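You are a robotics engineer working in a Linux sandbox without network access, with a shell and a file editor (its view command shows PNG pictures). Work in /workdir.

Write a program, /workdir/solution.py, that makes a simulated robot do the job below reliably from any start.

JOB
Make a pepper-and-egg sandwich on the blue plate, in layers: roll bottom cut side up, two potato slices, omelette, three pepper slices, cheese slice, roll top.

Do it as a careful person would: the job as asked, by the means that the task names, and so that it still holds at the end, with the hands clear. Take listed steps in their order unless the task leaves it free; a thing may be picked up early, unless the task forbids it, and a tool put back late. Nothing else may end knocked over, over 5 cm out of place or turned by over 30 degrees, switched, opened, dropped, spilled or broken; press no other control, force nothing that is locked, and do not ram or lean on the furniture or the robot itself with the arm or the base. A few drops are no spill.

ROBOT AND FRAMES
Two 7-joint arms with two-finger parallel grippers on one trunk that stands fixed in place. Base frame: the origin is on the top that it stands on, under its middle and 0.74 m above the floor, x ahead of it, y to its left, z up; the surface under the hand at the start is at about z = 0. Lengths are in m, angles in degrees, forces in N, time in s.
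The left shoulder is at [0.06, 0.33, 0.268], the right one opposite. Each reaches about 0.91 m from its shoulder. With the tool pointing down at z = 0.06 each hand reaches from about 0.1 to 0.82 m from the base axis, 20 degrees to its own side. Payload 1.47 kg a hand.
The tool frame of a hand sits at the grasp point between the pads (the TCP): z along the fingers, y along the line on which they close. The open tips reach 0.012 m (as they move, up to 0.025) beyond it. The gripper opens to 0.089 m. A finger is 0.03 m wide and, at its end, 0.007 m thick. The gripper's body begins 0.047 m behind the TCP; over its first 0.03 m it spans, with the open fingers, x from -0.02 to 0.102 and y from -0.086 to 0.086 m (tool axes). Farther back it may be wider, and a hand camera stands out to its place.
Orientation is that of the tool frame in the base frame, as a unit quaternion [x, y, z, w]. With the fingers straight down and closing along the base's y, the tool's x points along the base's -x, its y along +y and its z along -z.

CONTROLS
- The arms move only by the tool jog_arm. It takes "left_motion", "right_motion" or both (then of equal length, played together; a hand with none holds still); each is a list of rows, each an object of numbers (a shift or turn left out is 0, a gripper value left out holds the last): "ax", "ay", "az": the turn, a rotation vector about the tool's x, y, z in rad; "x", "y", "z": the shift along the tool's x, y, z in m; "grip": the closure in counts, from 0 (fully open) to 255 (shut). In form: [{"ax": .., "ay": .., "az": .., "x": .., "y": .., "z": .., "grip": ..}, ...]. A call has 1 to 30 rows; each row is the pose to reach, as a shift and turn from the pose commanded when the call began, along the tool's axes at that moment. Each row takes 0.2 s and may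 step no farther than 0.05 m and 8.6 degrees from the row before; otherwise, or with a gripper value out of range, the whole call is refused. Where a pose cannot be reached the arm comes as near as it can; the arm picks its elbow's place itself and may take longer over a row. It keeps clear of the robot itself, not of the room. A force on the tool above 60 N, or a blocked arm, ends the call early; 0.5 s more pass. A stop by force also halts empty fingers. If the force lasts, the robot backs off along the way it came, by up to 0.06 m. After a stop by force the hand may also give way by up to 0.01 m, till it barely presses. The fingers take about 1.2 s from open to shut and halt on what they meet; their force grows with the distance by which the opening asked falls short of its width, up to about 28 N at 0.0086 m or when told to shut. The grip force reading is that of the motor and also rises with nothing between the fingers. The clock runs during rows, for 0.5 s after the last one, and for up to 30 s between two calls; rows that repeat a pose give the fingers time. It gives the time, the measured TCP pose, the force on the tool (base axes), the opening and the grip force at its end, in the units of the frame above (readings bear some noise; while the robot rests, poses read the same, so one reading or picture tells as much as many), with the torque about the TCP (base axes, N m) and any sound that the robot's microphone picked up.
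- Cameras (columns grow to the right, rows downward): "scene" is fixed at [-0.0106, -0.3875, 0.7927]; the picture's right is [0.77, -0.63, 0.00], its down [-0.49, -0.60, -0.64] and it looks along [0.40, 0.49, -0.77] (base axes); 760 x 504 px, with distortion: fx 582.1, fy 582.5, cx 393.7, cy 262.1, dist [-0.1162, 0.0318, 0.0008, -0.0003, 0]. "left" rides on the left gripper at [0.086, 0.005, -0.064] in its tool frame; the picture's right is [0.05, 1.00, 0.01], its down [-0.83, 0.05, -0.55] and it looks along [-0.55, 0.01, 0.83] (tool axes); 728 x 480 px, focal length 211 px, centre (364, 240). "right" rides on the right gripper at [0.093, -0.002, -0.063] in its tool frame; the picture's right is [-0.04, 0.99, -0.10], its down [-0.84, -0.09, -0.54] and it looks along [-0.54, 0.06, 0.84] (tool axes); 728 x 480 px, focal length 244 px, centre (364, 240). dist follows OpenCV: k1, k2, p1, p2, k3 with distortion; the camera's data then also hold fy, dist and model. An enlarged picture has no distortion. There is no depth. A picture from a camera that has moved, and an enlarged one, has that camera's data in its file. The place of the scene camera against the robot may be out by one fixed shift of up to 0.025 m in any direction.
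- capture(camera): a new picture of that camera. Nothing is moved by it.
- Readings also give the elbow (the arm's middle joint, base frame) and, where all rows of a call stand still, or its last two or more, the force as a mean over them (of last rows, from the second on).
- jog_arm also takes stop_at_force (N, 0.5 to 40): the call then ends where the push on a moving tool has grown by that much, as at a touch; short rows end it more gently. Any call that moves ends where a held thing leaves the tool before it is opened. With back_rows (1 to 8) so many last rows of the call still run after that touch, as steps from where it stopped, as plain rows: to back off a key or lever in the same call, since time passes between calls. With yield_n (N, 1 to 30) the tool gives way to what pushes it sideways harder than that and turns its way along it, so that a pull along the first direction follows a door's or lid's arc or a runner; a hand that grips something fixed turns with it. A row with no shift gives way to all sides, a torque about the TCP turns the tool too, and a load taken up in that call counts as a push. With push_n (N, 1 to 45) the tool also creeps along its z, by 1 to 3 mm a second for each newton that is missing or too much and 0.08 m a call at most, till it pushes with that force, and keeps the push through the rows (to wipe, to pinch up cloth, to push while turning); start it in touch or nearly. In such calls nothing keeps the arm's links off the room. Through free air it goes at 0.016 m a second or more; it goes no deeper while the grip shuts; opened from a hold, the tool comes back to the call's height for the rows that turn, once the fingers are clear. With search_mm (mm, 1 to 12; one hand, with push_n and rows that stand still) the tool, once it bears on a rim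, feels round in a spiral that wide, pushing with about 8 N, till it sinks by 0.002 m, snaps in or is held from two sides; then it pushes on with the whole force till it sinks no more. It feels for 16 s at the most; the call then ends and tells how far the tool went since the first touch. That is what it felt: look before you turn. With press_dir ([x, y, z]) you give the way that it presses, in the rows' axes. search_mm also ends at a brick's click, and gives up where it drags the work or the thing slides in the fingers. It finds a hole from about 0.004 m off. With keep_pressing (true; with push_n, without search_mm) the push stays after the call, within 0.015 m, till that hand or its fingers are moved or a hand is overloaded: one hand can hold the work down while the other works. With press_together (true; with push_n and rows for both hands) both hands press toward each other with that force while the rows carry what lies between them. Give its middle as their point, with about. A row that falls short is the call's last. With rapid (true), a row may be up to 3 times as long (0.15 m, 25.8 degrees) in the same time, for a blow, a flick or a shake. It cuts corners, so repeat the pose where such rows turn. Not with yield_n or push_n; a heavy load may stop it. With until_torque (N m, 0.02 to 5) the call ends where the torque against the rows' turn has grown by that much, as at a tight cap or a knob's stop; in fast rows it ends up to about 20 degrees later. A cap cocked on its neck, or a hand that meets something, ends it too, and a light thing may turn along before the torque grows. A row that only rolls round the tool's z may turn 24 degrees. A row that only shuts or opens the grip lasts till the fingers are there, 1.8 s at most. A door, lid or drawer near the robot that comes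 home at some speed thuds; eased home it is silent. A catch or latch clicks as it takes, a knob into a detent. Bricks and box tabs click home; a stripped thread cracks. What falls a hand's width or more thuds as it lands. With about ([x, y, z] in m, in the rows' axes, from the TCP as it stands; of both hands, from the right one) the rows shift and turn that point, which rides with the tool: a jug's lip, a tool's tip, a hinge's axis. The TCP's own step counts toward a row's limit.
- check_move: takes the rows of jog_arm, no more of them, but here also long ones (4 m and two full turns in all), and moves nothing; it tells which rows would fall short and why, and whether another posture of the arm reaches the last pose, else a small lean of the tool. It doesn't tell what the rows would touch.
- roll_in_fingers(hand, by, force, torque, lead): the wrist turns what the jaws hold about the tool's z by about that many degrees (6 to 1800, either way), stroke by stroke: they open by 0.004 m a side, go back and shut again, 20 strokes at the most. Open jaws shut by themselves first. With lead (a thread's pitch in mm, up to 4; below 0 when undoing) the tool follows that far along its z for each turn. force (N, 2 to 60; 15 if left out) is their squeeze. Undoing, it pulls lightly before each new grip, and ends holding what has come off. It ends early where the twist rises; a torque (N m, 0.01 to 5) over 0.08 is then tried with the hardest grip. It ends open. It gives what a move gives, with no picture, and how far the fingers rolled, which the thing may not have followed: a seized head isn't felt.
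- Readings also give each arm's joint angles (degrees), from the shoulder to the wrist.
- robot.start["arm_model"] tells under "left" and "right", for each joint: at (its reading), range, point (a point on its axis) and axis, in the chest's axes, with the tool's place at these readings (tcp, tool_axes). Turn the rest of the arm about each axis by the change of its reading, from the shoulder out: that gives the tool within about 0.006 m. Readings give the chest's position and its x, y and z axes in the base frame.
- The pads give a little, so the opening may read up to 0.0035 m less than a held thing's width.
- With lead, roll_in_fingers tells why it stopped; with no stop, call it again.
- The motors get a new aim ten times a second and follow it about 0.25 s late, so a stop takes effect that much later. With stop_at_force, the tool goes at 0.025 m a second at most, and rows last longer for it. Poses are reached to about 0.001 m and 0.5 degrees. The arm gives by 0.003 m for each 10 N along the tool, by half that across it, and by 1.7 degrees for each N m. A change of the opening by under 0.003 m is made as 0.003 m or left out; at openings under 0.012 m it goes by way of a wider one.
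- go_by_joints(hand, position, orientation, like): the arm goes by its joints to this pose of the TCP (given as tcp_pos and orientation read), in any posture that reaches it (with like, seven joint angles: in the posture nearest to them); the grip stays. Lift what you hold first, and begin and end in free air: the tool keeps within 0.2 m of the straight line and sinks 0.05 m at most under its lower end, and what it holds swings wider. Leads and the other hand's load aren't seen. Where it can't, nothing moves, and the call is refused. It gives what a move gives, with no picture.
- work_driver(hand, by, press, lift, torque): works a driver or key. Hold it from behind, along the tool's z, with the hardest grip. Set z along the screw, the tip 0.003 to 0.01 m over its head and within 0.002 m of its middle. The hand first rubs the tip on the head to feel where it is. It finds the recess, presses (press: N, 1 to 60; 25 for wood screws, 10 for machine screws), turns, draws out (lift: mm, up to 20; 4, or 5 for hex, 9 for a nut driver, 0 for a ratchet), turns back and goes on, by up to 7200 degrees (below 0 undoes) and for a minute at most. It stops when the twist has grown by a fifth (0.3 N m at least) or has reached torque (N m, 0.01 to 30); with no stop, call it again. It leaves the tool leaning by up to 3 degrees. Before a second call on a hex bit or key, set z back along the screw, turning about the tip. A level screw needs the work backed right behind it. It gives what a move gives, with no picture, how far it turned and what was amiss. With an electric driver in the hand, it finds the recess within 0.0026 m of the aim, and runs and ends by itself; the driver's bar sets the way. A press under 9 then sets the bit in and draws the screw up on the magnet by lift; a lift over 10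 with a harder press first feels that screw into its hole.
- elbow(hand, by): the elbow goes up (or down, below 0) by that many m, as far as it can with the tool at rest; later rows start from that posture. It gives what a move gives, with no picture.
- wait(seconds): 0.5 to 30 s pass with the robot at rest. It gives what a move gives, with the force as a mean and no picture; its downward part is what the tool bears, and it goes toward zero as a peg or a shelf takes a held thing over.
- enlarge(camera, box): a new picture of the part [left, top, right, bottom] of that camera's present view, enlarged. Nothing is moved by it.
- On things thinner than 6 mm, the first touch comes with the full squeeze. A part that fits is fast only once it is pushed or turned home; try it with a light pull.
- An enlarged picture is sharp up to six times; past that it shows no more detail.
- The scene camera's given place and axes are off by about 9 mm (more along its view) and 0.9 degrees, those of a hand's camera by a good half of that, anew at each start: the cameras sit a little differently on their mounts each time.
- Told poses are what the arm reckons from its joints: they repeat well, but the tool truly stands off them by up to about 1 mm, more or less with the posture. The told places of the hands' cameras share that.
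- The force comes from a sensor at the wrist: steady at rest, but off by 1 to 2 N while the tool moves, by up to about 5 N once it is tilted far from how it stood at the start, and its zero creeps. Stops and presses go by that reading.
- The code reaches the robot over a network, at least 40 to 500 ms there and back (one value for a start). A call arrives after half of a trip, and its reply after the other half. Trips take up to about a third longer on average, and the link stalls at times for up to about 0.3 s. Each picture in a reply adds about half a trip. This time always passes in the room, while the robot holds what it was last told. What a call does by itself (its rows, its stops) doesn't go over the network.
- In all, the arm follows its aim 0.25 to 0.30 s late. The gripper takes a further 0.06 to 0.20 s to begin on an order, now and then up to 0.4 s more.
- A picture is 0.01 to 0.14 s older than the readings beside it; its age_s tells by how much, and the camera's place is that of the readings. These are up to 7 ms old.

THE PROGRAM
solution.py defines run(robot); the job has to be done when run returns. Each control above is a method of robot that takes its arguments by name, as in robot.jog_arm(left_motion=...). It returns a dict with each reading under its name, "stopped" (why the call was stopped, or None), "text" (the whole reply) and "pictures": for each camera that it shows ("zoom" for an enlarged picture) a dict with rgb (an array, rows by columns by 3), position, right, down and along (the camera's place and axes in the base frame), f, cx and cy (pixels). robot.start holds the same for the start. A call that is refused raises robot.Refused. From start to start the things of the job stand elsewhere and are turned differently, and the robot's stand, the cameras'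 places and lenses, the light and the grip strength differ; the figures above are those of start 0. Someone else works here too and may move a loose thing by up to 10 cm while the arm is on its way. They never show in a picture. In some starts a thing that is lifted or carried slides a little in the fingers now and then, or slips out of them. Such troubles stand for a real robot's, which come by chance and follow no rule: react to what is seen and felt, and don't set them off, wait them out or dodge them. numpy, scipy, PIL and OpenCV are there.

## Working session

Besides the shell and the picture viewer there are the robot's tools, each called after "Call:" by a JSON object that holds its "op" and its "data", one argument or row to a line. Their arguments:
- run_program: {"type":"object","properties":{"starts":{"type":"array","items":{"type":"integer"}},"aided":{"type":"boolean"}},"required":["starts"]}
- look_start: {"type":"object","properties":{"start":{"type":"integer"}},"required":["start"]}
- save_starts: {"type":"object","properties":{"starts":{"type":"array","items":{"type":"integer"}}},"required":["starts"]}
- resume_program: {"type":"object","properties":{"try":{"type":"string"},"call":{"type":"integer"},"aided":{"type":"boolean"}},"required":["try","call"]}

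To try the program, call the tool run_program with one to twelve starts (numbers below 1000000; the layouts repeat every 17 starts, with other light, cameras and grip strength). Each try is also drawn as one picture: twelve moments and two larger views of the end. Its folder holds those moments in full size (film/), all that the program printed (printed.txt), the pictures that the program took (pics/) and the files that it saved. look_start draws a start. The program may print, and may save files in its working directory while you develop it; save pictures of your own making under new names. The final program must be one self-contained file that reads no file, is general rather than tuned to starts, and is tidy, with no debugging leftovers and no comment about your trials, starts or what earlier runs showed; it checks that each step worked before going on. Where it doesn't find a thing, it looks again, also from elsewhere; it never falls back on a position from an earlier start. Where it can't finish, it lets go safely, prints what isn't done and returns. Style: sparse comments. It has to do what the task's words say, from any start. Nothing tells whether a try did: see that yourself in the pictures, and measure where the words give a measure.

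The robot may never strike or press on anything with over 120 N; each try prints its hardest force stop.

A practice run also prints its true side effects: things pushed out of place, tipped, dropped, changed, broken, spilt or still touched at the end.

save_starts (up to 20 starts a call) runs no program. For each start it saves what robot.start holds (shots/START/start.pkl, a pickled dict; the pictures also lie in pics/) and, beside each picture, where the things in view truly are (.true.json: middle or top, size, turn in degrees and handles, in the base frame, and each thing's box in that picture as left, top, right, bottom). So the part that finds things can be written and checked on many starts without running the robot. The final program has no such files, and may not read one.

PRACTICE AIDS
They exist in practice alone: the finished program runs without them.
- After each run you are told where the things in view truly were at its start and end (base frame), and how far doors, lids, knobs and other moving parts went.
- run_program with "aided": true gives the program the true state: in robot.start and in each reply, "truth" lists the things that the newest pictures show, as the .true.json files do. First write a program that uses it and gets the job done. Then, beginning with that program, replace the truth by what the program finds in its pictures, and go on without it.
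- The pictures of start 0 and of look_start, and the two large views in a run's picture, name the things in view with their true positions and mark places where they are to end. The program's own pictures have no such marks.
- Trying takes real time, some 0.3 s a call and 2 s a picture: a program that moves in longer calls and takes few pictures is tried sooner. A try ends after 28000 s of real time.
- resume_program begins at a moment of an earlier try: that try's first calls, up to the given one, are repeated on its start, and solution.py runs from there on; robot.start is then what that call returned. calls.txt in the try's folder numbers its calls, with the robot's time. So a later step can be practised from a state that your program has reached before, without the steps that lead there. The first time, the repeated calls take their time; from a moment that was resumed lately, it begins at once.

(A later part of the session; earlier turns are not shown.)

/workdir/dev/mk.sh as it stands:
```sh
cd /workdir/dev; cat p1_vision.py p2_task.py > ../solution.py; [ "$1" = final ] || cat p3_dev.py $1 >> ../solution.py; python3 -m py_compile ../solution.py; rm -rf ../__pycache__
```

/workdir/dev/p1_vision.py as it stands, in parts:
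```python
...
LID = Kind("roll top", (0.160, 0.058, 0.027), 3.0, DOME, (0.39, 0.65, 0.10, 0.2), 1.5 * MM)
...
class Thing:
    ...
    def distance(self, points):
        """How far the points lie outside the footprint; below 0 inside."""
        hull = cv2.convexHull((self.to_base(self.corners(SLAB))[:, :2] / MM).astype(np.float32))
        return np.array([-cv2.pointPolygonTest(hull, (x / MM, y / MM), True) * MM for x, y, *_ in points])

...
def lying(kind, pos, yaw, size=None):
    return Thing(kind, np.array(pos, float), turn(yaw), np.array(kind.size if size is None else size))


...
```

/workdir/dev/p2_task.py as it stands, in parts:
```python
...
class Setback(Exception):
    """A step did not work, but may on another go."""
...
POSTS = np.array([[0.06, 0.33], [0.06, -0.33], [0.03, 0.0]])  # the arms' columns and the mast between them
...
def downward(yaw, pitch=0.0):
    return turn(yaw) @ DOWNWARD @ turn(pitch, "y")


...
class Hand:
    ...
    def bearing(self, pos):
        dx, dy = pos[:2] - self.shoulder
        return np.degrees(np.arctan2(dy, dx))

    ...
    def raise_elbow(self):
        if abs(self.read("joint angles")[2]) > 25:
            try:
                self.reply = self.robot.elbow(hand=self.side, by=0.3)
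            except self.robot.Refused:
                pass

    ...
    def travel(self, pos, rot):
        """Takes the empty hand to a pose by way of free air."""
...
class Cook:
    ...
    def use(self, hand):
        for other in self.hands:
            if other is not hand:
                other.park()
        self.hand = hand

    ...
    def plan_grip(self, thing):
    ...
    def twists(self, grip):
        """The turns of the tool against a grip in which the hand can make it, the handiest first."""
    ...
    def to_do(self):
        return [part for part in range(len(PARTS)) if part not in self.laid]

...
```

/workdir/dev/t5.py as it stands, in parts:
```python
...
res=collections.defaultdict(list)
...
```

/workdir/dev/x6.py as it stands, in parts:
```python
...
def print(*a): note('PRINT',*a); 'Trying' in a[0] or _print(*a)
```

View /workdir/dev/o.png

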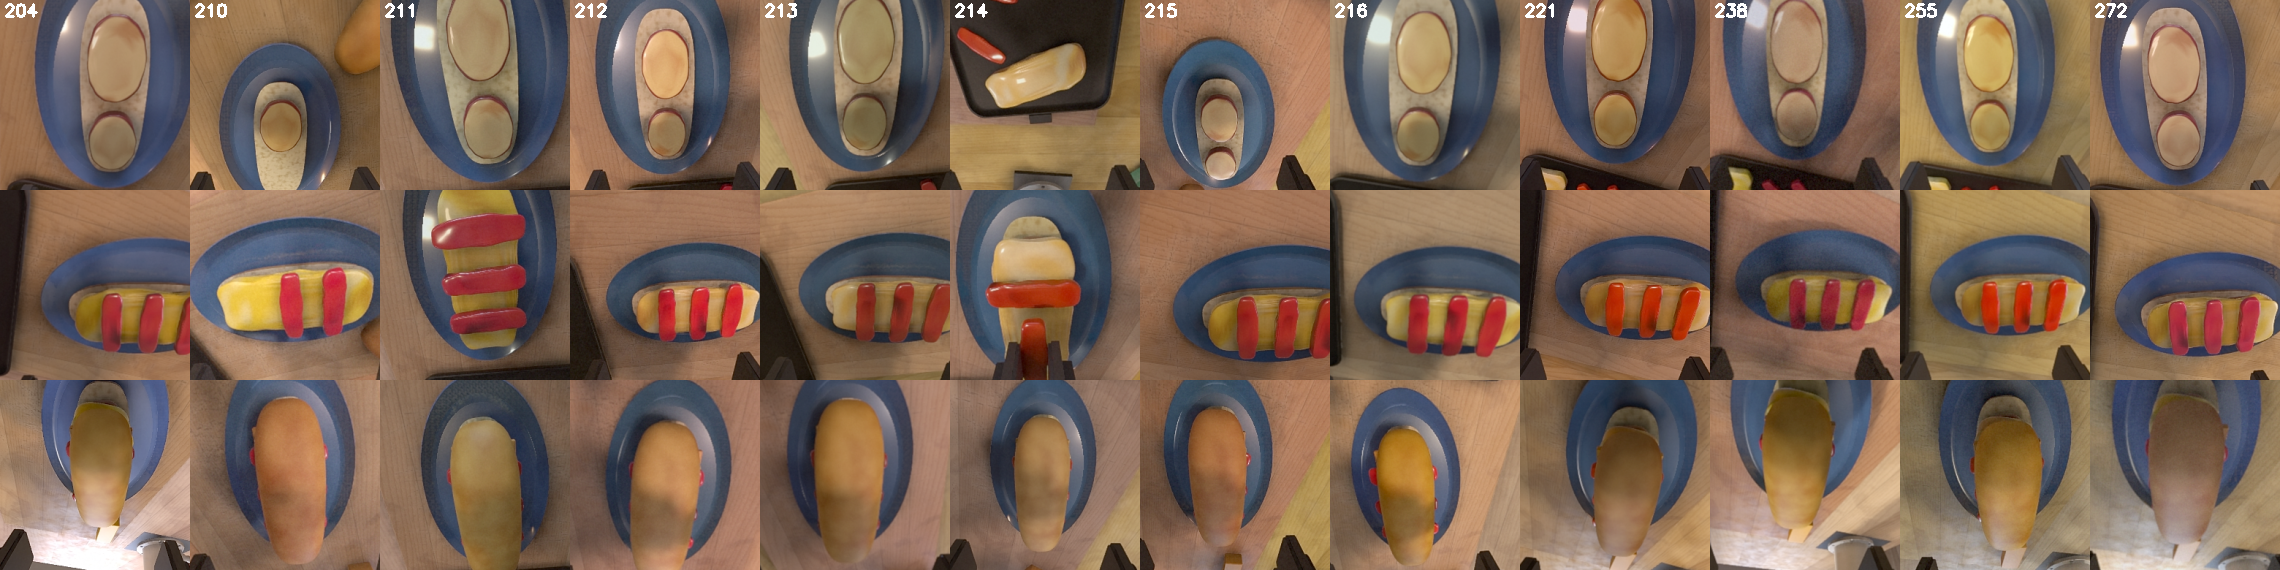

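```bash
cd /workdir; cat > dev/x9.py <<'E'

# reach map
def run(robot):
    cook=Cook(robot); cook.board=0.0; res={}
    xs=(0.11,0.14,0.17,0.20); ys=np.arange(-0.05,0.41,0.05); yaws=(0,45,90,135)
    for hand in cook.hands:
        cook.use(hand); hand.travel(np.array([0.31,0.03,0.16]),downward(hand.bearing(np.array([0.31,0.03]))+hand.sign*110)); hand.raise_elbow()
        for x in xs:
            for y in ys:
                for yaw in yaws:
                    t=lying(LID,np.array([x,y,0.015]),yaw,np.array(LID.size))
                    if t.distance(np.c_[POSTS,np.zeros(3)]).min()<0.05: res[hand.side,x,round(y,2),yaw]='#'; continue
                    g=cook.plan_grip(t)
                    res[hand.side,x,round(y,2),yaw]=hand.side[0] if list(islice(cook.twists(g),1)) else '.'
    for x in xs:
        print(x,' | '.join(' '.join(res['left',x,round(y,2),a]+res['right',x,round(y,2),a] for a in yaws) for y in ys))
    raise SystemError('probe only')
E
bash dev/mk.sh x9.py
```

```text
(no output)
```

Call:
{"op": "run_program", "data": {
  "starts": [0],
  "aided": true
}}

```text
start 0: the program crashed; ended at 77 s after 1005 calls; force stops 0; side effects: none; picture: runs/052_start0/film.png
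truly, at the start (base frame, m): roll bottom middle [0.545, 0.188, 0.009], turned 91.0 degrees; potato slice middle [0.345, -0.279, 0.021], turned -19.0 degrees; potato slice middle [0.44, -0.273, 0.021], turned -7.0 degrees; omelette middle [0.261, -0.18, 0.023], turned 91.0 degrees; roasted pepper slice middle [0.33, -0.156, 0.02], turned -48.0 degrees; roasted pepper slice middle [0.376, -0.144, 0.02], turned 125.0 degrees; roasted pepper slice middle [0.446, -0.178, 0.02], turned -83.0 degrees; cheese slice middle [0.245, 0.243, 0.038], turned 107.0 degrees; roll top middle [0.169, 0.214, 0.019], turned 90.0 degrees; blue oval plate middle [0.312, 0.048, 0.02], turned -74.0 degrees; beech cutting board middle [0.34, 0.001, 0.006], turned -89.0 degrees; black griddle middle [0.339, -0.207, 0.018], turned 87.0 degrees; cheddar block middle [0.242, 0.247, 0.024], turned 97.0 degrees
truly, at the end (base frame, m): roll bottom middle [0.545, 0.188, 0.009], turned 91.0 degrees; potato slice middle [0.345, -0.279, 0.021], turned -19.0 degrees; potato slice middle [0.44, -0.273, 0.021], turned -7.0 degrees; omelette middle [0.261, -0.18, 0.023], turned 91.0 degrees; roasted pepper slice middle [0.33, -0.156, 0.02], turned -48.0 degrees; roasted pepper slice middle [0.376, -0.144, 0.02], turned 125.0 degrees; roasted pepper slice middle [0.446, -0.178, 0.02], turned -83.0 degrees; cheese slice middle [0.245, 0.243, 0.038], turned 107.0 degrees; roll top middle [0.169, 0.214, 0.019], turned 90.0 degrees; blue oval plate middle [0.312, 0.048, 0.02], turned -74.0 degrees; beech cutting board middle [0.34, 0.001, 0.006], turned -89.0 degrees; cheddar block middle [0.242, 0.247, 0.024], turned 97.0 degrees; black griddle middle [0.339, -0.207, 0.018], turned 87.0 degrees;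 napkin middle [0.152, -0.535, 0.017], its own corners [[0.2, -0.508, 0.001], [0.248, -0.583, 0.001], [0.148, -0.604, 0.001], [0.072, -0.41, 0.001]], 33% lying open
0.11 ## lr lr ## | ## ## .. ## | ## ## lr lr | lr ## lr lr | lr lr lr lr | l. l. l. l. | .. .. ## ## | ## ## ## ## | ## ## ## ## | ## ## ## ..
0.14 ## lr lr ## | ## lr lr lr | ## ## lr lr | lr lr lr lr | lr lr lr lr | l. lr l. lr | .. .. l. ## | ## ## .. ## | ## ## .. ## | ## ## .. ..
0.17 lr lr lr lr | lr lr lr lr | lr lr lr lr | lr lr lr lr | lr lr lr lr | lr lr lr lr | lr .. l. l. | ## .. .. ## | ## ## .. .. | l. l. l. ..
0.2 lr lr lr lr | lr lr lr lr | lr lr lr lr | lr lr lr lr | lr lr lr lr | lr lr lr lr | lr lr lr lr | lr lr l. lr | lr l. .. lr | l. l. l. lr
Traceback (most recent call last):
  File "solution.py", line 1206, in run
    raise SystemError('probe only')
SystemError: probe only
```

```bash
cd /workdir; cat > dev/x9.py <<'E'

# forced shortfalls
_tw=Cook.twists; _reaches=Hand.reaches; NOW=[None]; FORCED=Counter()
def tw(self,grip):
    NOW[0]=self.to_do()[0]; return _tw(self,grip)
Cook.twists=tw
Hand.reaches=lambda s,*a: (NOW[0]==8 and s.side=='right') or _reaches(s,*a)
_confirm=Cook.confirm
def confirm(self,thing,sure):
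    part=self.to_do()[0]
    if part in (1,4) and FORCED[part]<(3 if part==1 else 2):
        FORCED[part]+=1; self.hand.shortfalls+=1; raise Setback(f'forced shortfall {self.hand.side}')
    return _confirm(self,thing,sure)
Cook.confirm=confirm
E
bash dev/mk.sh x9.py
```

```text
(no output)
```

Call:
{"op": "run_program", "data": {
  "starts": [204],
  "aided": true
}}

```text
start 204: the program ran to its end; ended at 584 s after 297 calls; force stops 0; side effects: none; picture: runs/053_start204/film.png
truly, at the start (base frame, m): roll bottom middle [0.545, 0.188, 0.009], turned 91.0 degrees; potato slice middle [0.345, -0.279, 0.021], turned -19.0 degrees; potato slice middle [0.44, -0.273, 0.021], turned -7.0 degrees; omelette middle [0.261, -0.18, 0.023], turned 91.0 degrees; roasted pepper slice middle [0.33, -0.156, 0.02], turned -48.0 degrees; roasted pepper slice middle [0.376, -0.144, 0.02], turned 125.0 degrees; roasted pepper slice middle [0.446, -0.178, 0.02], turned -83.0 degrees; cheese slice middle [0.245, 0.243, 0.038], turned 107.0 degrees; roll top middle [0.168, 0.214, 0.019], turned 90.0 degrees; blue oval plate middle [0.312, 0.048, 0.02], turned -74.0 degrees; beech cutting board middle [0.34, 0.001, 0.006], turned -89.0 degrees; black griddle middle [0.339, -0.207, 0.018], turned 87.0 degrees; cheddar block middle [0.242, 0.247, 0.024], turned 97.0 degrees
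truly, at the end (base frame, m): roll bottom middle [0.312, 0.048, 0.025], turned 106.0 degrees; potato slice middle [0.303, 0.082, 0.039], turned -163.0 degrees; potato slice middle [0.323, 0.015, 0.039], turned -73.0 degrees; omelette middle [0.313, 0.05, 0.052], turned 105.0 degrees; roasted pepper slice middle [0.313, 0.05, 0.064], turned 16.0 degrees; roasted pepper slice middle [0.305, 0.085, 0.064], turned 16.0 degrees; roasted pepper slice middle [0.323, 0.016, 0.064], turned 16.0 degrees; cheese slice middle [0.312, 0.049, 0.071], turned 106.0 degrees; roll top middle [0.313, 0.048, 0.087], turned -74.0 degrees; blue oval plate middle [0.312, 0.048, 0.02], turned -74.0 degrees; beech cutting board middle [0.34, 0.001, 0.006], turned -89.0 degrees; black griddle middle [0.339, -0.207, 0.018], turned 87.0 degrees; cheddar block middle [0.242, 0.247, 0.024], turned 98.0 degrees
Trying again: forced shortfall right.
Trying again: forced shortfall left.
Trying again: forced shortfall right.
Trying again: the potato slice is no longer where it was seen.
Trying again: forced shortfall right.
Trying again: forced shortfall left.
```

```bash
cd /workdir; grep -E "GRIP|PRINT|STOP" runs/053_start204/notes.txt
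```

```text
GRIP left (0, 0) merit 12.0 gaps 14.0 lean -0
GRIP right (0, 0) merit 12.0 gaps 14.0 lean -0
PRINT Trying again: forced shortfall right.
GRIP left (0, 0) merit 9.5 gaps 14.0 lean -0
PRINT Trying again: forced shortfall left.
GRIP right (0, -0.009) merit 9.3 gaps 7.0 lean -0
PRINT Trying again: forced shortfall right.
GRIP left (90, 0) merit 8.0 gaps 7.0 lean -0
GRIP right (0, 0) merit 12.0 gaps 14.0 lean -0
PRINT Trying again: the potato slice is no longer where it was seen.
GRIP right (0, 0) merit 9.5 gaps 14.0 lean -0
GRIP left (0, 0) merit -14.2 gaps 9.5 lean -0
GRIP right (0, 0) merit 12.0 gaps 14.0 lean -0
PRINT Trying again: forced shortfall right.
GRIP left (0, 0) merit 9.5 gaps 14.0 lean -0
PRINT Trying again: forced shortfall left.
GRIP right (0, -0.009) merit 9.3 gaps 7.0 lean -0
GRIP right (0, 0) merit 12.0 gaps 14.0 lean -0
GRIP right (0, 0) merit 12.0 gaps 14.0 lean -0
GRIP right (0, 0) merit 12.0 gaps 14.0 lean -0
GRIP right (0, 0) merit 12.0 gaps 14.0 lean -0
```

```bash
cd /workdir; bash dev/mk.sh final; cmp solution.py dev/final_051.txt && echo same
```

```text
same
```

Call:
{"op": "run_program", "data": {
  "starts": [51018,119223,187462,255531,323634,391710,459745,527882,595917,664355,732587,800897]
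}}

```text
start 51018: the program ran to its end; ended at 503 s after 265 calls; force stops 0; side effects: none; picture: runs/054_start51018/film.png
truly, at the start (base frame, m): roll bottom middle [0.339, 0.295, 0.018], turned 87.0 degrees; potato slice middle [0.315, -0.305, 0.019], turned 137.0 degrees; potato slice middle [0.389, -0.345, 0.019], turned -23.0 degrees; omelette middle [0.237, -0.266, 0.021], turned 88.0 degrees; roasted pepper slice middle [0.318, -0.204, 0.018], turned -98.0 degrees; roasted pepper slice middle [0.363, -0.228, 0.018], turned -69.0 degrees; roasted pepper slice middle [0.406, -0.235, 0.018], turned 120.0 degrees; cheese slice middle [0.232, 0.186, 0.037], turned -99.0 degrees; roll top middle [0.46, -0.044, 0.02], turned 71.0 degrees; blue oval plate middle [0.287, -0.008, 0.018], turned -104.0 degrees; black griddle middle [0.306, -0.266, 0.016], turned 90.0 degrees; beech cutting board middle [0.305, -0.043, 0.004], turned -90.0 degrees; cheddar block middle [0.23, 0.187, 0.022], turned 92.0 degrees
truly, at the end (base frame, m): roll bottom middle [0.289, -0.008, 0.023], turned 76.0 degrees; potato slice middle [0.281, -0.042, 0.037], turned -102.0 degrees; omelette middle [0.289, -0.005, 0.05], turned 76.0 degrees; roasted pepper slice middle [0.3, 0.027, 0.062], turned -14.0 degrees; roasted pepper slice middle [0.278, -0.042, 0.062], turned 166.0 degrees; roasted pepper slice middle [0.29, -0.007, 0.062], turned -14.0 degrees; cheese slice middle [0.289, -0.008, 0.069], turned -104.0 degrees; roll top middle [0.289, -0.008, 0.085], turned 77.0 degrees; blue oval plate middle [0.288, -0.008, 0.018], turned -104.0 degrees; black griddle middle [0.306, -0.266, 0.016], turned 90.0 degrees; beech cutting board middle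 [0.305, -0.043, 0.004], turned -90.0 degrees; cheddar block middle [0.23, 0.187, 0.022], turned 92.0 degrees
Trying again: the potato slice is no longer where it was seen.

start 119223: the program ran to its end; ended at 559 s after 298 calls; force stops 0; side effects: none; picture: runs/054_start119223/film.png
truly, at the start (base frame, m): roll bottom middle [0.471, -0.017, 0.008], turned -88.0 degrees; potato slice middle [0.287, -0.359, 0.021], turned 34.0 degrees; potato slice middle [0.385, -0.368, 0.021], turned -12.0 degrees; omelette middle [0.219, -0.293, 0.023], turned -87.0 degrees; roasted pepper slice middle [0.292, -0.241, 0.02], turned -95.0 degrees; roasted pepper slice middle [0.339, -0.252, 0.02], turned 118.0 degrees; roasted pepper slice middle [0.385, -0.236, 0.02], turned 116.0 degrees; cheese slice middle [0.197, 0.18, 0.036], turned -93.0 degrees; roll top middle [0.272, 0.179, 0.025], turned 80.0 degrees; blue oval plate middle [0.261, -0.046, 0.02], turned -91.0 degrees; black griddle middle [0.29, -0.293, 0.018], turned 89.0 degrees; beech cutting board middle [0.289, -0.065, 0.006], turned -91.0 degrees; cheddar block middle [0.202, 0.182, 0.023], turned 89.0 degrees
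truly, at the end (base frame, m): roll bottom middle [0.261, -0.046, 0.025], turned -90.0 degrees; potato slice middle [0.262, -0.009, 0.039], turned 91.0 degrees; potato slice middle [0.261, -0.081, 0.039], turned 92.0 degrees; omelette middle [0.261, -0.047, 0.051], turned -91.0 degrees; roasted pepper slice middle [0.261, -0.081, 0.063], turned -1.0 degrees; roasted pepper slice middle [0.262, -0.01, 0.063], turned 0.0 degrees; roasted pepper slice middle [0.261, -0.046, 0.063], turned -1.0 degrees; cheese slice middle [0.262, -0.046, 0.069], turned -91.0 degrees; roll top middle [0.261, -0.046, 0.085], turned 90.0 degrees; blue oval plate middle [0.261, -0.046, 0.02], turned -91.0 degrees; black griddle middle [0.29, -0.293, 0.018], turned 89.0 degrees; beech cutting board middle [0.289, -0.065, 0.006], turned -91.0 degrees; cheddar block middle [0.202, 0.182, 0.023], turned 89.0 degrees
Trying again: the roll bottom has something in the fingers' way.
Trying again: the pepper slice is no longer where it was seen.

start 187462: the program ran to its end; ended at 498 s after 259 calls; force stops 0; side effects: none; picture: runs/054_start187462/film.png
truly, at the start (base frame, m): roll bottom middle [0.398, 0.196, 0.016], turned 91.0 degrees; potato slice middle [0.371, -0.256, 0.017], turned 105.0 degrees; potato slice middle [0.443, -0.268, 0.017], turned -19.0 degrees; omelette middle [0.279, -0.232, 0.019], turned 90.0 degrees; roasted pepper slice middle [0.331, -0.16, 0.015], turned -76.0 degrees; roasted pepper slice middle [0.385, -0.179, 0.015], turned -89.0 degrees; roasted pepper slice middle [0.429, -0.132, 0.015], turned 135.0 degrees; cheese slice middle [0.222, 0.249, 0.035], turned -87.0 degrees; roll top middle [0.307, 0.277, 0.021],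 turned 111.0 degrees; blue oval plate middle [0.289, 0.052, 0.016], turned -101.0 degrees; cheddar block middle [0.222, 0.252, 0.02], turned 102.0 degrees; black griddle middle [0.343, -0.217, 0.014], turned 104.0 degrees; beech cutting board middle [0.319, 0.016, 0.001], turned -85.0 degrees
truly, at the end (base frame, m): roll bottom middle [0.289, 0.053, 0.02], turned 79.0 degrees; potato slice middle [0.283, 0.015, 0.035], turned -99.0 degrees; omelette middle [0.29, 0.055, 0.048], turned 79.0 degrees; roasted pepper slice middle [0.292, 0.053, 0.059], turned -10.0 degrees; roasted pepper slice middle [0.298, 0.088, 0.059], turned -11.0 degrees; roasted pepper slice middle [0.283, 0.018, 0.059], turned -11.0 degrees; cheese slice middle [0.29, 0.053, 0.066], turned -102.0 degrees; roll top middle [0.29, 0.054, 0.082], turned 80.0 degrees; blue oval plate middle [0.289, 0.052, 0.016], turned -101.0 degrees; cheddar block middle [0.222, 0.252, 0.02], turned 102.0 degrees; black griddle middle [0.343, -0.217, 0.014], turned 104.0 degrees; beech cutting board middle [0.319, 0.016, 0.001], turned -85.0 degrees

start 255531: the program ran to its end; ended at 613 s after 265 calls; force stops 0; side effects: none; picture: runs/054_start255531/film.png
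truly, at the start (base frame, m): roll bottom middle [0.531, 0.015, 0.007], turned 113.0 degrees; potato slice middle [0.413, -0.276, 0.012], turned 68.0 degrees; potato slice middle [0.427, -0.2, 0.012], turned -121.0 degrees; omelette middle [0.343, -0.354, 0.014], turned -168.0 degrees; roasted pepper slice middle [0.287, -0.29, 0.011], turned -15.0 degrees; roasted pepper slice middle [0.284, -0.24, 0.011], turned 180.0 degrees; roasted pepper slice middle [0.294, -0.191, 0.011], turned 168.0 degrees; cheese slice middle [0.297, 0.199, 0.029], turned -174.0 degrees; roll top middle [0.465, 0.294, 0.016], turned -10.0 degrees; blue oval plate middle [0.322, -0.023, 0.011], turned -76.0 degrees; beech cutting board middle [0.366, -0.052, -0.004], turned -93.0 degrees; cheddar block middle [0.294, 0.194, 0.014], turned 161.0 degrees; black griddle middle [0.363, -0.284, 0.009], turned -177.0 degrees
truly, at the end (base frame, m): roll bottom middle [0.323, -0.024, 0.015], turned 104.0 degrees; potato slice middle [0.315, 0.011, 0.029], turned 105.0 degrees; omelette middle [0.323, -0.025, 0.042], turned -76.0 degrees; roasted pepper slice middle [0.322, -0.024, 0.054], turned -166.0 degrees; roasted pepper slice middle [0.315, 0.011, 0.054], turned 14.0 degrees; roasted pepper slice middle [0.33, -0.058, 0.054], turned -166.0 degrees; roll top middle [0.323, -0.025, 0.078], turned -76.0 degrees; blue oval plate middle [0.322, -0.023, 0.011], turned -76.0 degrees; beech cutting board middle [0.366, -0.052, -0.004], turned -93.0 degrees; cheddar block middle [0.294, 0.196, 0.014], turned 161.0 degrees; black griddle middle [0.363, -0.284, 0.009], turned -177.0 degrees
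Trying again: the omelette has something in the fingers' way.

start 323634: the program ran to its end; ended at 543 s after 298 calls; force stops 0; side effects: none; picture: runs/054_start323634/film.png
truly, at the start (base frame, m): roll bottom middle [0.523, 0.082, 0.006], turned 148.0 degrees; potato slice middle [0.319, -0.36, 0.011], turned -24.0 degrees; potato slice middle [0.406, -0.358, 0.011], turned 11.0 degrees; omelette middle [0.252, -0.319, 0.013], turned -92.0 degrees; roasted pepper slice middle [0.313, -0.282, 0.01], turned -111.0 degrees; roasted pepper slice middle [0.358, -0.269, 0.01], turned 58.0 degrees; roasted pepper slice middle [0.433, -0.26, 0.01], turned -79.0 degrees; cheese slice middle [0.272, 0.159, 0.027], turned -65.0 degrees; roll top middle [0.408, 0.25, 0.015], turned 67.0 degrees; blue oval plate middle [0.311, -0.05, 0.01], turned -105.0 degrees; black griddle middle [0.315, -0.308, 0.008], turned 88.0 degrees; cheddar block middle [0.277, 0.157, 0.013], turned 117.0 degrees; beech cutting board middle [0.334, -0.083, -0.004], turned -92.0 degrees
truly, at the end (base frame, m): roll bottom middle [0.311, -0.051, 0.015], turned 75.0 degrees; omelette middle [0.312, -0.051, 0.042], turned -105.0 degrees; roasted pepper slice middle [0.322, -0.016, 0.054], turned 165.0 degrees; roasted pepper slice middle [0.302, -0.084, 0.054], turned -16.0 degrees; cheese slice middle [0.312, -0.051, 0.061], turned -106.0 degrees; roll top middle [0.311, -0.05, 0.077], turned 75.0 degrees; blue oval plate middle [0.311, -0.05, 0.01], turned -105.0 degrees; black griddle middle [0.315, -0.308, 0.008], turned 88.0 degrees; cheddar block middle [0.277, 0.157, 0.013], turned 117.0 degrees; beech cutting board middle [0.334, -0.083, -0.004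], turned -92.0 degrees
Trying again: the cheese slice slipped out of the fingers.
Trying again: the cheese slice slipped out of the fingers.

start 391710: the program ran to its end; ended at 547 s after 283 calls; force stops 0; side effects: none; picture: runs/054_start391710/film.png
truly, at the start (base frame, m): roll bottom middle [0.517, 0.212, 0.008], turned -73.0 degrees; potato slice middle [0.359, -0.336, 0.021], turned 146.0 degrees; potato slice middle [0.454, -0.311, 0.021], turned -156.0 degrees; omelette middle [0.292, -0.249, 0.023], turned -102.0 degrees; roasted pepper slice middle [0.357, -0.211, 0.02], turned -93.0 degrees; roasted pepper slice middle [0.406, -0.198, 0.02], turned -73.0 degrees; roasted pepper slice middle [0.456, -0.202, 0.02], turned 102.0 degrees; cheese slice middle [0.254, 0.196, 0.037], turned 2.0 degrees; roll top middle [0.382, 0.247, 0.025], turned 123.0 degrees; blue oval plate middle [0.315, -0.001, 0.02], turned -97.0 degrees; beech cutting board middle [0.346, -0.041, 0.006], turned -87.0 degrees; cheddar block middle [0.25, 0.197, 0.023], turned -152.0 degrees; black griddle middle [0.356, -0.261, 0.019], turned 91.0 degrees
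truly, at the end (base frame, m): roll bottom middle [0.315, -0.001, 0.025], turned -97.0 degrees; potato slice middle [0.311, -0.033, 0.039], turned 134.0 degrees; omelette middle [0.315, -0.002, 0.052], turned -97.0 degrees; roasted pepper slice middle [0.313, -0.037, 0.063], turned -7.0 degrees; roasted pepper slice middle [0.32, 0.035, 0.063], turned -8.0 degrees; roasted pepper slice middle [0.314, -0.001, 0.063], turned 173.0 degrees; roll top middle [0.315, -0.001, 0.086], turned 83.0 degrees; blue oval plate middle [0.315, -0.001, 0.02], turned -97.0 degrees; beech cutting board middle [0.346, -0.041, 0.006], turned -87.0 degrees; cheddar block middle [0.25, 0.197, 0.023], turned -152.0 degrees; black griddle middle [0.356, -0.261, 0.019], turned 91.0 degrees
Trying again: the roll bottom has something in the fingers' way.
Trying again: the pepper slice is no longer where it was seen.

start 459745: the program ran to its end; ended at 561 s after 293 calls; force stops 0; side effects: sub roll top broken; picture: runs/054_start459745/film.png
truly, at the start (base frame, m): roll bottom middle [0.436, 0.239, 0.012], turned -35.0 degrees; potato slice middle [0.343, -0.29, 0.013], turned -120.0 degrees; potato slice middle [0.41, -0.312, 0.013], turned -22.0 degrees; omelette middle [0.253, -0.256, 0.015], turned 89.0 degrees; roasted pepper slice middle [0.319, -0.198, 0.012], turned -82.0 degrees; roasted pepper slice middle [0.367, -0.191, 0.012], turned 112.0 degrees; roasted pepper slice middle [0.418, -0.155, 0.012], turned 105.0 degrees; cheese slice middle [0.229, 0.207, 0.03], turned 113.0 degrees; roll top middle [0.317, 0.23, 0.017], turned 98.0 degrees; blue oval plate middle [0.283, 0.022, 0.012], turned -102.0 degrees; black griddle middle [0.322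, -0.243, 0.01], turned 97.0 degrees; cheddar block middle [0.224, 0.208, 0.015], turned 107.0 degrees; beech cutting board middle [0.312, -0.016, -0.002], turned -88.0 degrees
truly, at the end (base frame, m): roll bottom middle [0.284, 0.021, 0.017], turned -101.0 degrees; potato slice middle [0.276, -0.013, 0.031], turned -101.0 degrees; omelette middle [0.284, 0.022, 0.044], turned 78.0 degrees; roasted pepper slice middle [0.282, 0.022, 0.057], turned 169.0 degrees; roasted pepper slice middle [0.289, 0.056, 0.057], turned 169.0 degrees; roasted pepper slice middle [0.276, -0.013, 0.056], turned -12.0 degrees; cheese slice middle [0.28, 0.021, 0.064], turned -104.0 degrees; roll top middle [0.284, 0.021, 0.08], turned 79.0 degrees; blue oval plate middle [0.283, 0.022, 0.012], turned -102.0 degrees; black griddle middle [0.322, -0.243, 0.01], turned 97.0 degrees; cheddar block middle [0.225, 0.209, 0.015], turned 107.0 degrees; beech cutting board middle [0.312, -0.016, -0.002], turned -88.0 degrees
Trying again: the roll top slipped out of the fingers.
Trying again: the roll top has something in the fingers' way.

start 527882: the program ran to its end; ended at 528 s after 251 calls; force stops 0; side effects: none; picture: runs/054_start527882/film.png
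truly, at the start (base frame, m): roll bottom middle [0.471, 0.027, 0.011], turned -93.0 degrees; potato slice middle [0.421, -0.306, 0.012], turned 12.0 degrees; potato slice middle [0.504, -0.287, 0.012], turned -14.0 degrees; omelette middle [0.327, -0.256, 0.014], turned -88.0 degrees; roasted pepper slice middle [0.369, -0.179, 0.011], turned -43.0 degrees; roasted pepper slice middle [0.432, -0.179, 0.011], turned -68.0 degrees; roasted pepper slice middle [0.475, -0.165, 0.011], turned 138.0 degrees; cheese slice middle [0.232, 0.188, 0.027], turned 111.0 degrees; roll top middle [0.316, 0.263, 0.016], turned -35.0 degrees; blue oval plate middle [0.34, -0.004, 0.011], turned -79.0 degrees; black griddle middle [0.397, -0.254, 0.009], turned 101.0 degrees; beech cutting board middle [0.38, -0.036, -0.003], turned -82.0 degrees; cheddar block middle [0.228, 0.187, 0.013], turned -84.0 degrees
truly, at the end (base frame, m): roll bottom middle [0.34, -0.005, 0.016], turned -79.0 degrees; potato slice middle [0.332, 0.031, 0.029], turned 102.0 degrees; potato slice middle [0.346, -0.041, 0.029], turned -77.0 degrees; omelette middle [0.339, -0.005, 0.042], turned -78.0 degrees; roasted pepper slice middle [0.333, 0.031, 0.054], turned 12.0 degrees; roasted pepper slice middle [0.347, -0.039, 0.054], turned 12.0 degrees; roasted pepper slice middle [0.339, -0.005, 0.054], turned -169.0 degrees; cheese slice middle [0.339, -0.006, 0.061], turned 101.0 degrees; roll top middle [0.339, -0.005, 0.077], turned -78.0 degrees; blue oval plate middle [0.34, -0.004, 0.011], turned -79.0 degrees; black griddle middle [0.397, -0.254, 0.009], turned 101.0 degrees; beech cutting board middle [0.38, -0.036, -0.003], turned -82.0 degrees; cheddar block middle [0.228, 0.187, 0.013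], turned -84.0 degrees

start 595917: the program ran to its end; ended at 469 s after 260 calls; force stops 0; side effects: none; picture: runs/054_start595917/film.png
truly, at the start (base frame, m): roll bottom middle [0.55, 0.145, 0.01], turned 51.0 degrees; potato slice middle [0.336, -0.313, 0.015], turned 149.0 degrees; potato slice middle [0.411, -0.296, 0.015], turned -28.0 degrees; omelette middle [0.264, -0.225, 0.016], turned -98.0 degrees; roasted pepper slice middle [0.349, -0.164, 0.013], turned 68.0 degrees; roasted pepper slice middle [0.382, -0.189, 0.013], turned 47.0 degrees; roasted pepper slice middle [0.438, -0.199, 0.013], turned -150.0 degrees; cheese slice middle [0.3, 0.245, 0.033], turned -104.0 degrees; roll top middle [0.4, 0.252, 0.019], turned -84.0 degrees; blue oval plate middle [0.341, 0.025, 0.014], turned -92.0 degrees; black griddle middle [0.334, -0.233, 0.011], turned 84.0 degrees; beech cutting board middle [0.362, -0.008, 0.0], turned -96.0 degrees; cheddar block middle [0.296, 0.247, 0.018], turned 84.0 degrees
truly, at the end (base frame, m): roll bottom middle [0.341, 0.025, 0.019], turned -92.0 degrees; potato slice middle [0.34, -0.012, 0.033], turned 178.0 degrees; potato slice middle [0.342, 0.061, 0.033], turned -90.0 degrees; omelette middle [0.341, 0.024, 0.046], turned -92.0 degrees; roasted pepper slice middle [0.342, 0.026, 0.058], turned 179.0 degrees; roasted pepper slice middle [0.34, -0.01, 0.058], turned 178.0 degrees; roasted pepper slice middle [0.342, 0.061, 0.058], turned -2.0 degrees; cheese slice middle [0.34, 0.025, 0.065], turned -92.0 degrees; roll top middle [0.341, 0.025, 0.081], turned -91.0 degrees; blue oval plate middle [0.341, 0.025, 0.014], turned -92.0 degrees; black griddle middle [0.334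, -0.233, 0.011], turned 84.0 degrees; beech cutting board middle [0.362, -0.008, 0.0], turned -96.0 degrees; cheddar block middle [0.296, 0.247, 0.018], turned 84.0 degrees

start 664355: the program ran to its end; ended at 500 s after 274 calls; force stops 0; side effects: none; picture: runs/054_start664355/film.png
truly, at the start (base frame, m): roll bottom middle [0.489, 0.071, 0.008], turned 96.0 degrees; potato slice middle [0.295, -0.342, 0.015], turned -78.0 degrees; potato slice middle [0.37, -0.341, 0.015], turned -88.0 degrees; omelette middle [0.225, -0.268, 0.017], turned -88.0 degrees; roasted pepper slice middle [0.295, -0.217, 0.014], turned -78.0 degrees; roasted pepper slice middle [0.349, -0.186, 0.014], turned -110.0 degrees; roasted pepper slice middle [0.38, -0.235, 0.014], turned -92.0 degrees; cheese slice middle [0.224, 0.213, 0.033], turned 12.0 degrees; roll top middle [0.402, 0.28, 0.019], turned -64.0 degrees; blue oval plate middle [0.297, -0.009, 0.014], turned -85.0 degrees; black griddle middle [0.291, -0.26, 0.012], turned 87.0 degrees; beech cutting board middle [0.314, -0.03, -0.001], turned -91.0 degrees; cheddar block middle [0.226, 0.216, 0.018], turned 18.0 degrees
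truly, at the end (base frame, m): roll bottom middle [0.296, -0.008, 0.019], turned 95.0 degrees; potato slice middle [0.3, -0.041, 0.033], turned -83.0 degrees; omelette middle [0.296, -0.009, 0.046], turned -84.0 degrees; roasted pepper slice middle [0.292, 0.029, 0.058], turned -175.0 degrees; roasted pepper slice middle [0.3, -0.043, 0.058], turned 6.0 degrees; roasted pepper slice middle [0.296, -0.007, 0.058], turned -175.0 degrees; cheese slice middle [0.296, -0.007, 0.065], turned 95.0 degrees; roll top middle [0.296, -0.007, 0.081], turned -85.0 degrees; blue oval plate middle [0.297, -0.009, 0.014], turned -85.0 degrees; black griddle middle [0.292, -0.26, 0.012], turned 87.0 degrees; beech cutting board middle [0.314, -0.03, -0.001], turned -91.0 degrees; cheddar block middle [0.226, 0.216, 0.018], turned 18.0 degrees
Trying again: the potato slice slipped out of the fingers.

start 732587: the program ran to its end; ended at 544 s after 271 calls; force stops 0; side effects: none; picture: runs/054_start732587/film.png
truly, at the start (base frame, m): roll bottom middle [0.313, -0.407, 0.023], turned -173.0 degrees; potato slice middle [0.339, -0.327, 0.019], turned 120.0 degrees; potato slice middle [0.381, -0.26, 0.019], turned -76.0 degrees; omelette middle [0.393, 0.209, 0.018], turned -85.0 degrees; roasted pepper slice middle [0.25, -0.348, 0.019], turned -4.0 degrees; roasted pepper slice middle [0.261, -0.308, 0.019], turned -15.0 degrees; roasted pepper slice middle [0.251, -0.246, 0.019], turned 9.0 degrees; cheese slice middle [0.274, 0.156, 0.037], turned -108.0 degrees; roll top middle [0.459, 0.037, 0.024], turned -149.0 degrees; blue oval plate middle [0.301, -0.067, 0.019], turned -110.0 degrees; beech cutting board middle [0.336, -0.081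, 0.004], turned -95.0 degrees; cheddar block middle [0.276, 0.161, 0.022], turned 78.0 degrees; black griddle middle [0.305, -0.34, 0.016], turned 177.0 degrees; napkin middle [0.075, -0.577, 0.016], its own corners [[0.126, -0.554, -0.001], [0.166, -0.635, -0.001], [0.065, -0.645, -0.001], [0.008, -0.444, -0.001]], 33% lying open
truly, at the end (base frame, m): roll bottom middle [0.301, -0.066, 0.024], turned -109.0 degrees; potato slice middle [0.288, -0.101, 0.038], turned 71.0 degrees; potato slice middle [0.312, -0.033, 0.038], turned -107.0 degrees; omelette middle [0.301, -0.066, 0.05], turned -109.0 degrees; roasted pepper slice middle [0.311, -0.032, 0.062], turned 161.0 degrees; roasted pepper slice middle [0.299, -0.066, 0.062], turned -18.0 degrees; roasted pepper slice middle [0.287, -0.101, 0.062], turned -20.0 degrees; cheese slice middle [0.302, -0.067, 0.069], turned -110.0 degrees; roll top middle [0.301, -0.067, 0.085], turned -109.0 degrees; blue oval plate middle [0.301, -0.067, 0.019], turned -110.0 degrees; beech cutting board middle [0.336, -0.081, 0.004], turned -95.0 degrees; cheddar block middle [0.276, 0.161, 0.022], turned 78.0 degrees; black griddle middle [0.305, -0.34, 0.016], turned 177.0 degrees; napkin middle [0.075, -0.577, 0.016], its own corners [[0.126, -0.554, -0.001], [0.166, -0.635, -0.001], [0.065, -0.645, -0.001], [0.008, -0.444, -0.001]], 33% lying open
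Trying again: the roll bottom has something in the fingers' way.

start 800897: the program ran to its end; ended at 732 s after 298 calls; force stops 0; side effects: none; picture: runs/054_start800897/film.png
truly, at the start (base frame, m): roll bottom middle [0.49, 0.315, 0.011], turned 37.0 degrees; potato slice middle [0.441, -0.333, 0.013], turned -48.0 degrees; potato slice middle [0.51, -0.335, 0.013], turned -142.0 degrees; omelette middle [0.352, -0.291, 0.015], turned 119.0 degrees; roasted pepper slice middle [0.39, -0.217, 0.011], turned -117.0 degrees; roasted pepper slice middle [0.451, -0.228, 0.011], turned -94.0 degrees; roasted pepper slice middle [0.51, -0.233, 0.011], turned -50.0 degrees; cheese slice middle [0.29, 0.18, 0.029], turned 0.0 degrees; roll top middle [0.227, -0.001, 0.013], turned 102.0 degrees; blue oval plate middle [0.374, -0.043, 0.011], turned -71.0 degrees; black griddle middle [0.421, -0.277, 0.01], turned 101.0 degrees; beech cutting board middle [0.394, -0.045, -0.003], turned -85.0 degrees; cheddar block middle [0.29, 0.183, 0.015], turned 160.0 degrees
truly, at the end (base frame, m): roll bottom middle [0.49, 0.315, 0.011], turned 37.0 degrees; potato slice middle [0.435, -0.333, 0.013], turned -46.0 degrees; potato slice middle [0.504, -0.334, 0.013], turned -140.0 degrees; omelette middle [0.377, -0.052, 0.015], turned 109.0 degrees; roasted pepper slice middle [0.395, -0.207, 0.011], turned -99.0 degrees; roasted pepper slice middle [0.443, -0.228, 0.011], turned -93.0 degrees; roasted pepper slice middle [0.502, -0.231, 0.011], turned -48.0 degrees; cheese slice middle [0.29, 0.18, 0.029], turned 0.0 degrees; roll top middle [0.227, -0.001, 0.013], turned 102.0 degrees; blue oval plate middle [0.374, -0.043, 0.011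], turned -71.0 degrees; black griddle middle [0.414, -0.278, 0.01], turned 103.0 degrees; beech cutting board middle [0.394, -0.045, -0.003], turned -85.0 degrees; cheddar block middle [0.29, 0.183, 0.015], turned 160.0 degrees
Trying again: the roll bottom has something in the fingers' way.
Trying again: the roll bottom has something in the fingers' way.
Trying again: the roll bottom has something in the fingers' way.
Trying again: the roll bottom lies askew.
Trying again: the roll bottom is no longer where it was seen.
Not finished: no roll bottom is to be seen. Still to be laid: roll bottom, potato slice, potato slice, omelette, pepper slice, pepper slice, pepper slice, cheese slice, roll top.
```

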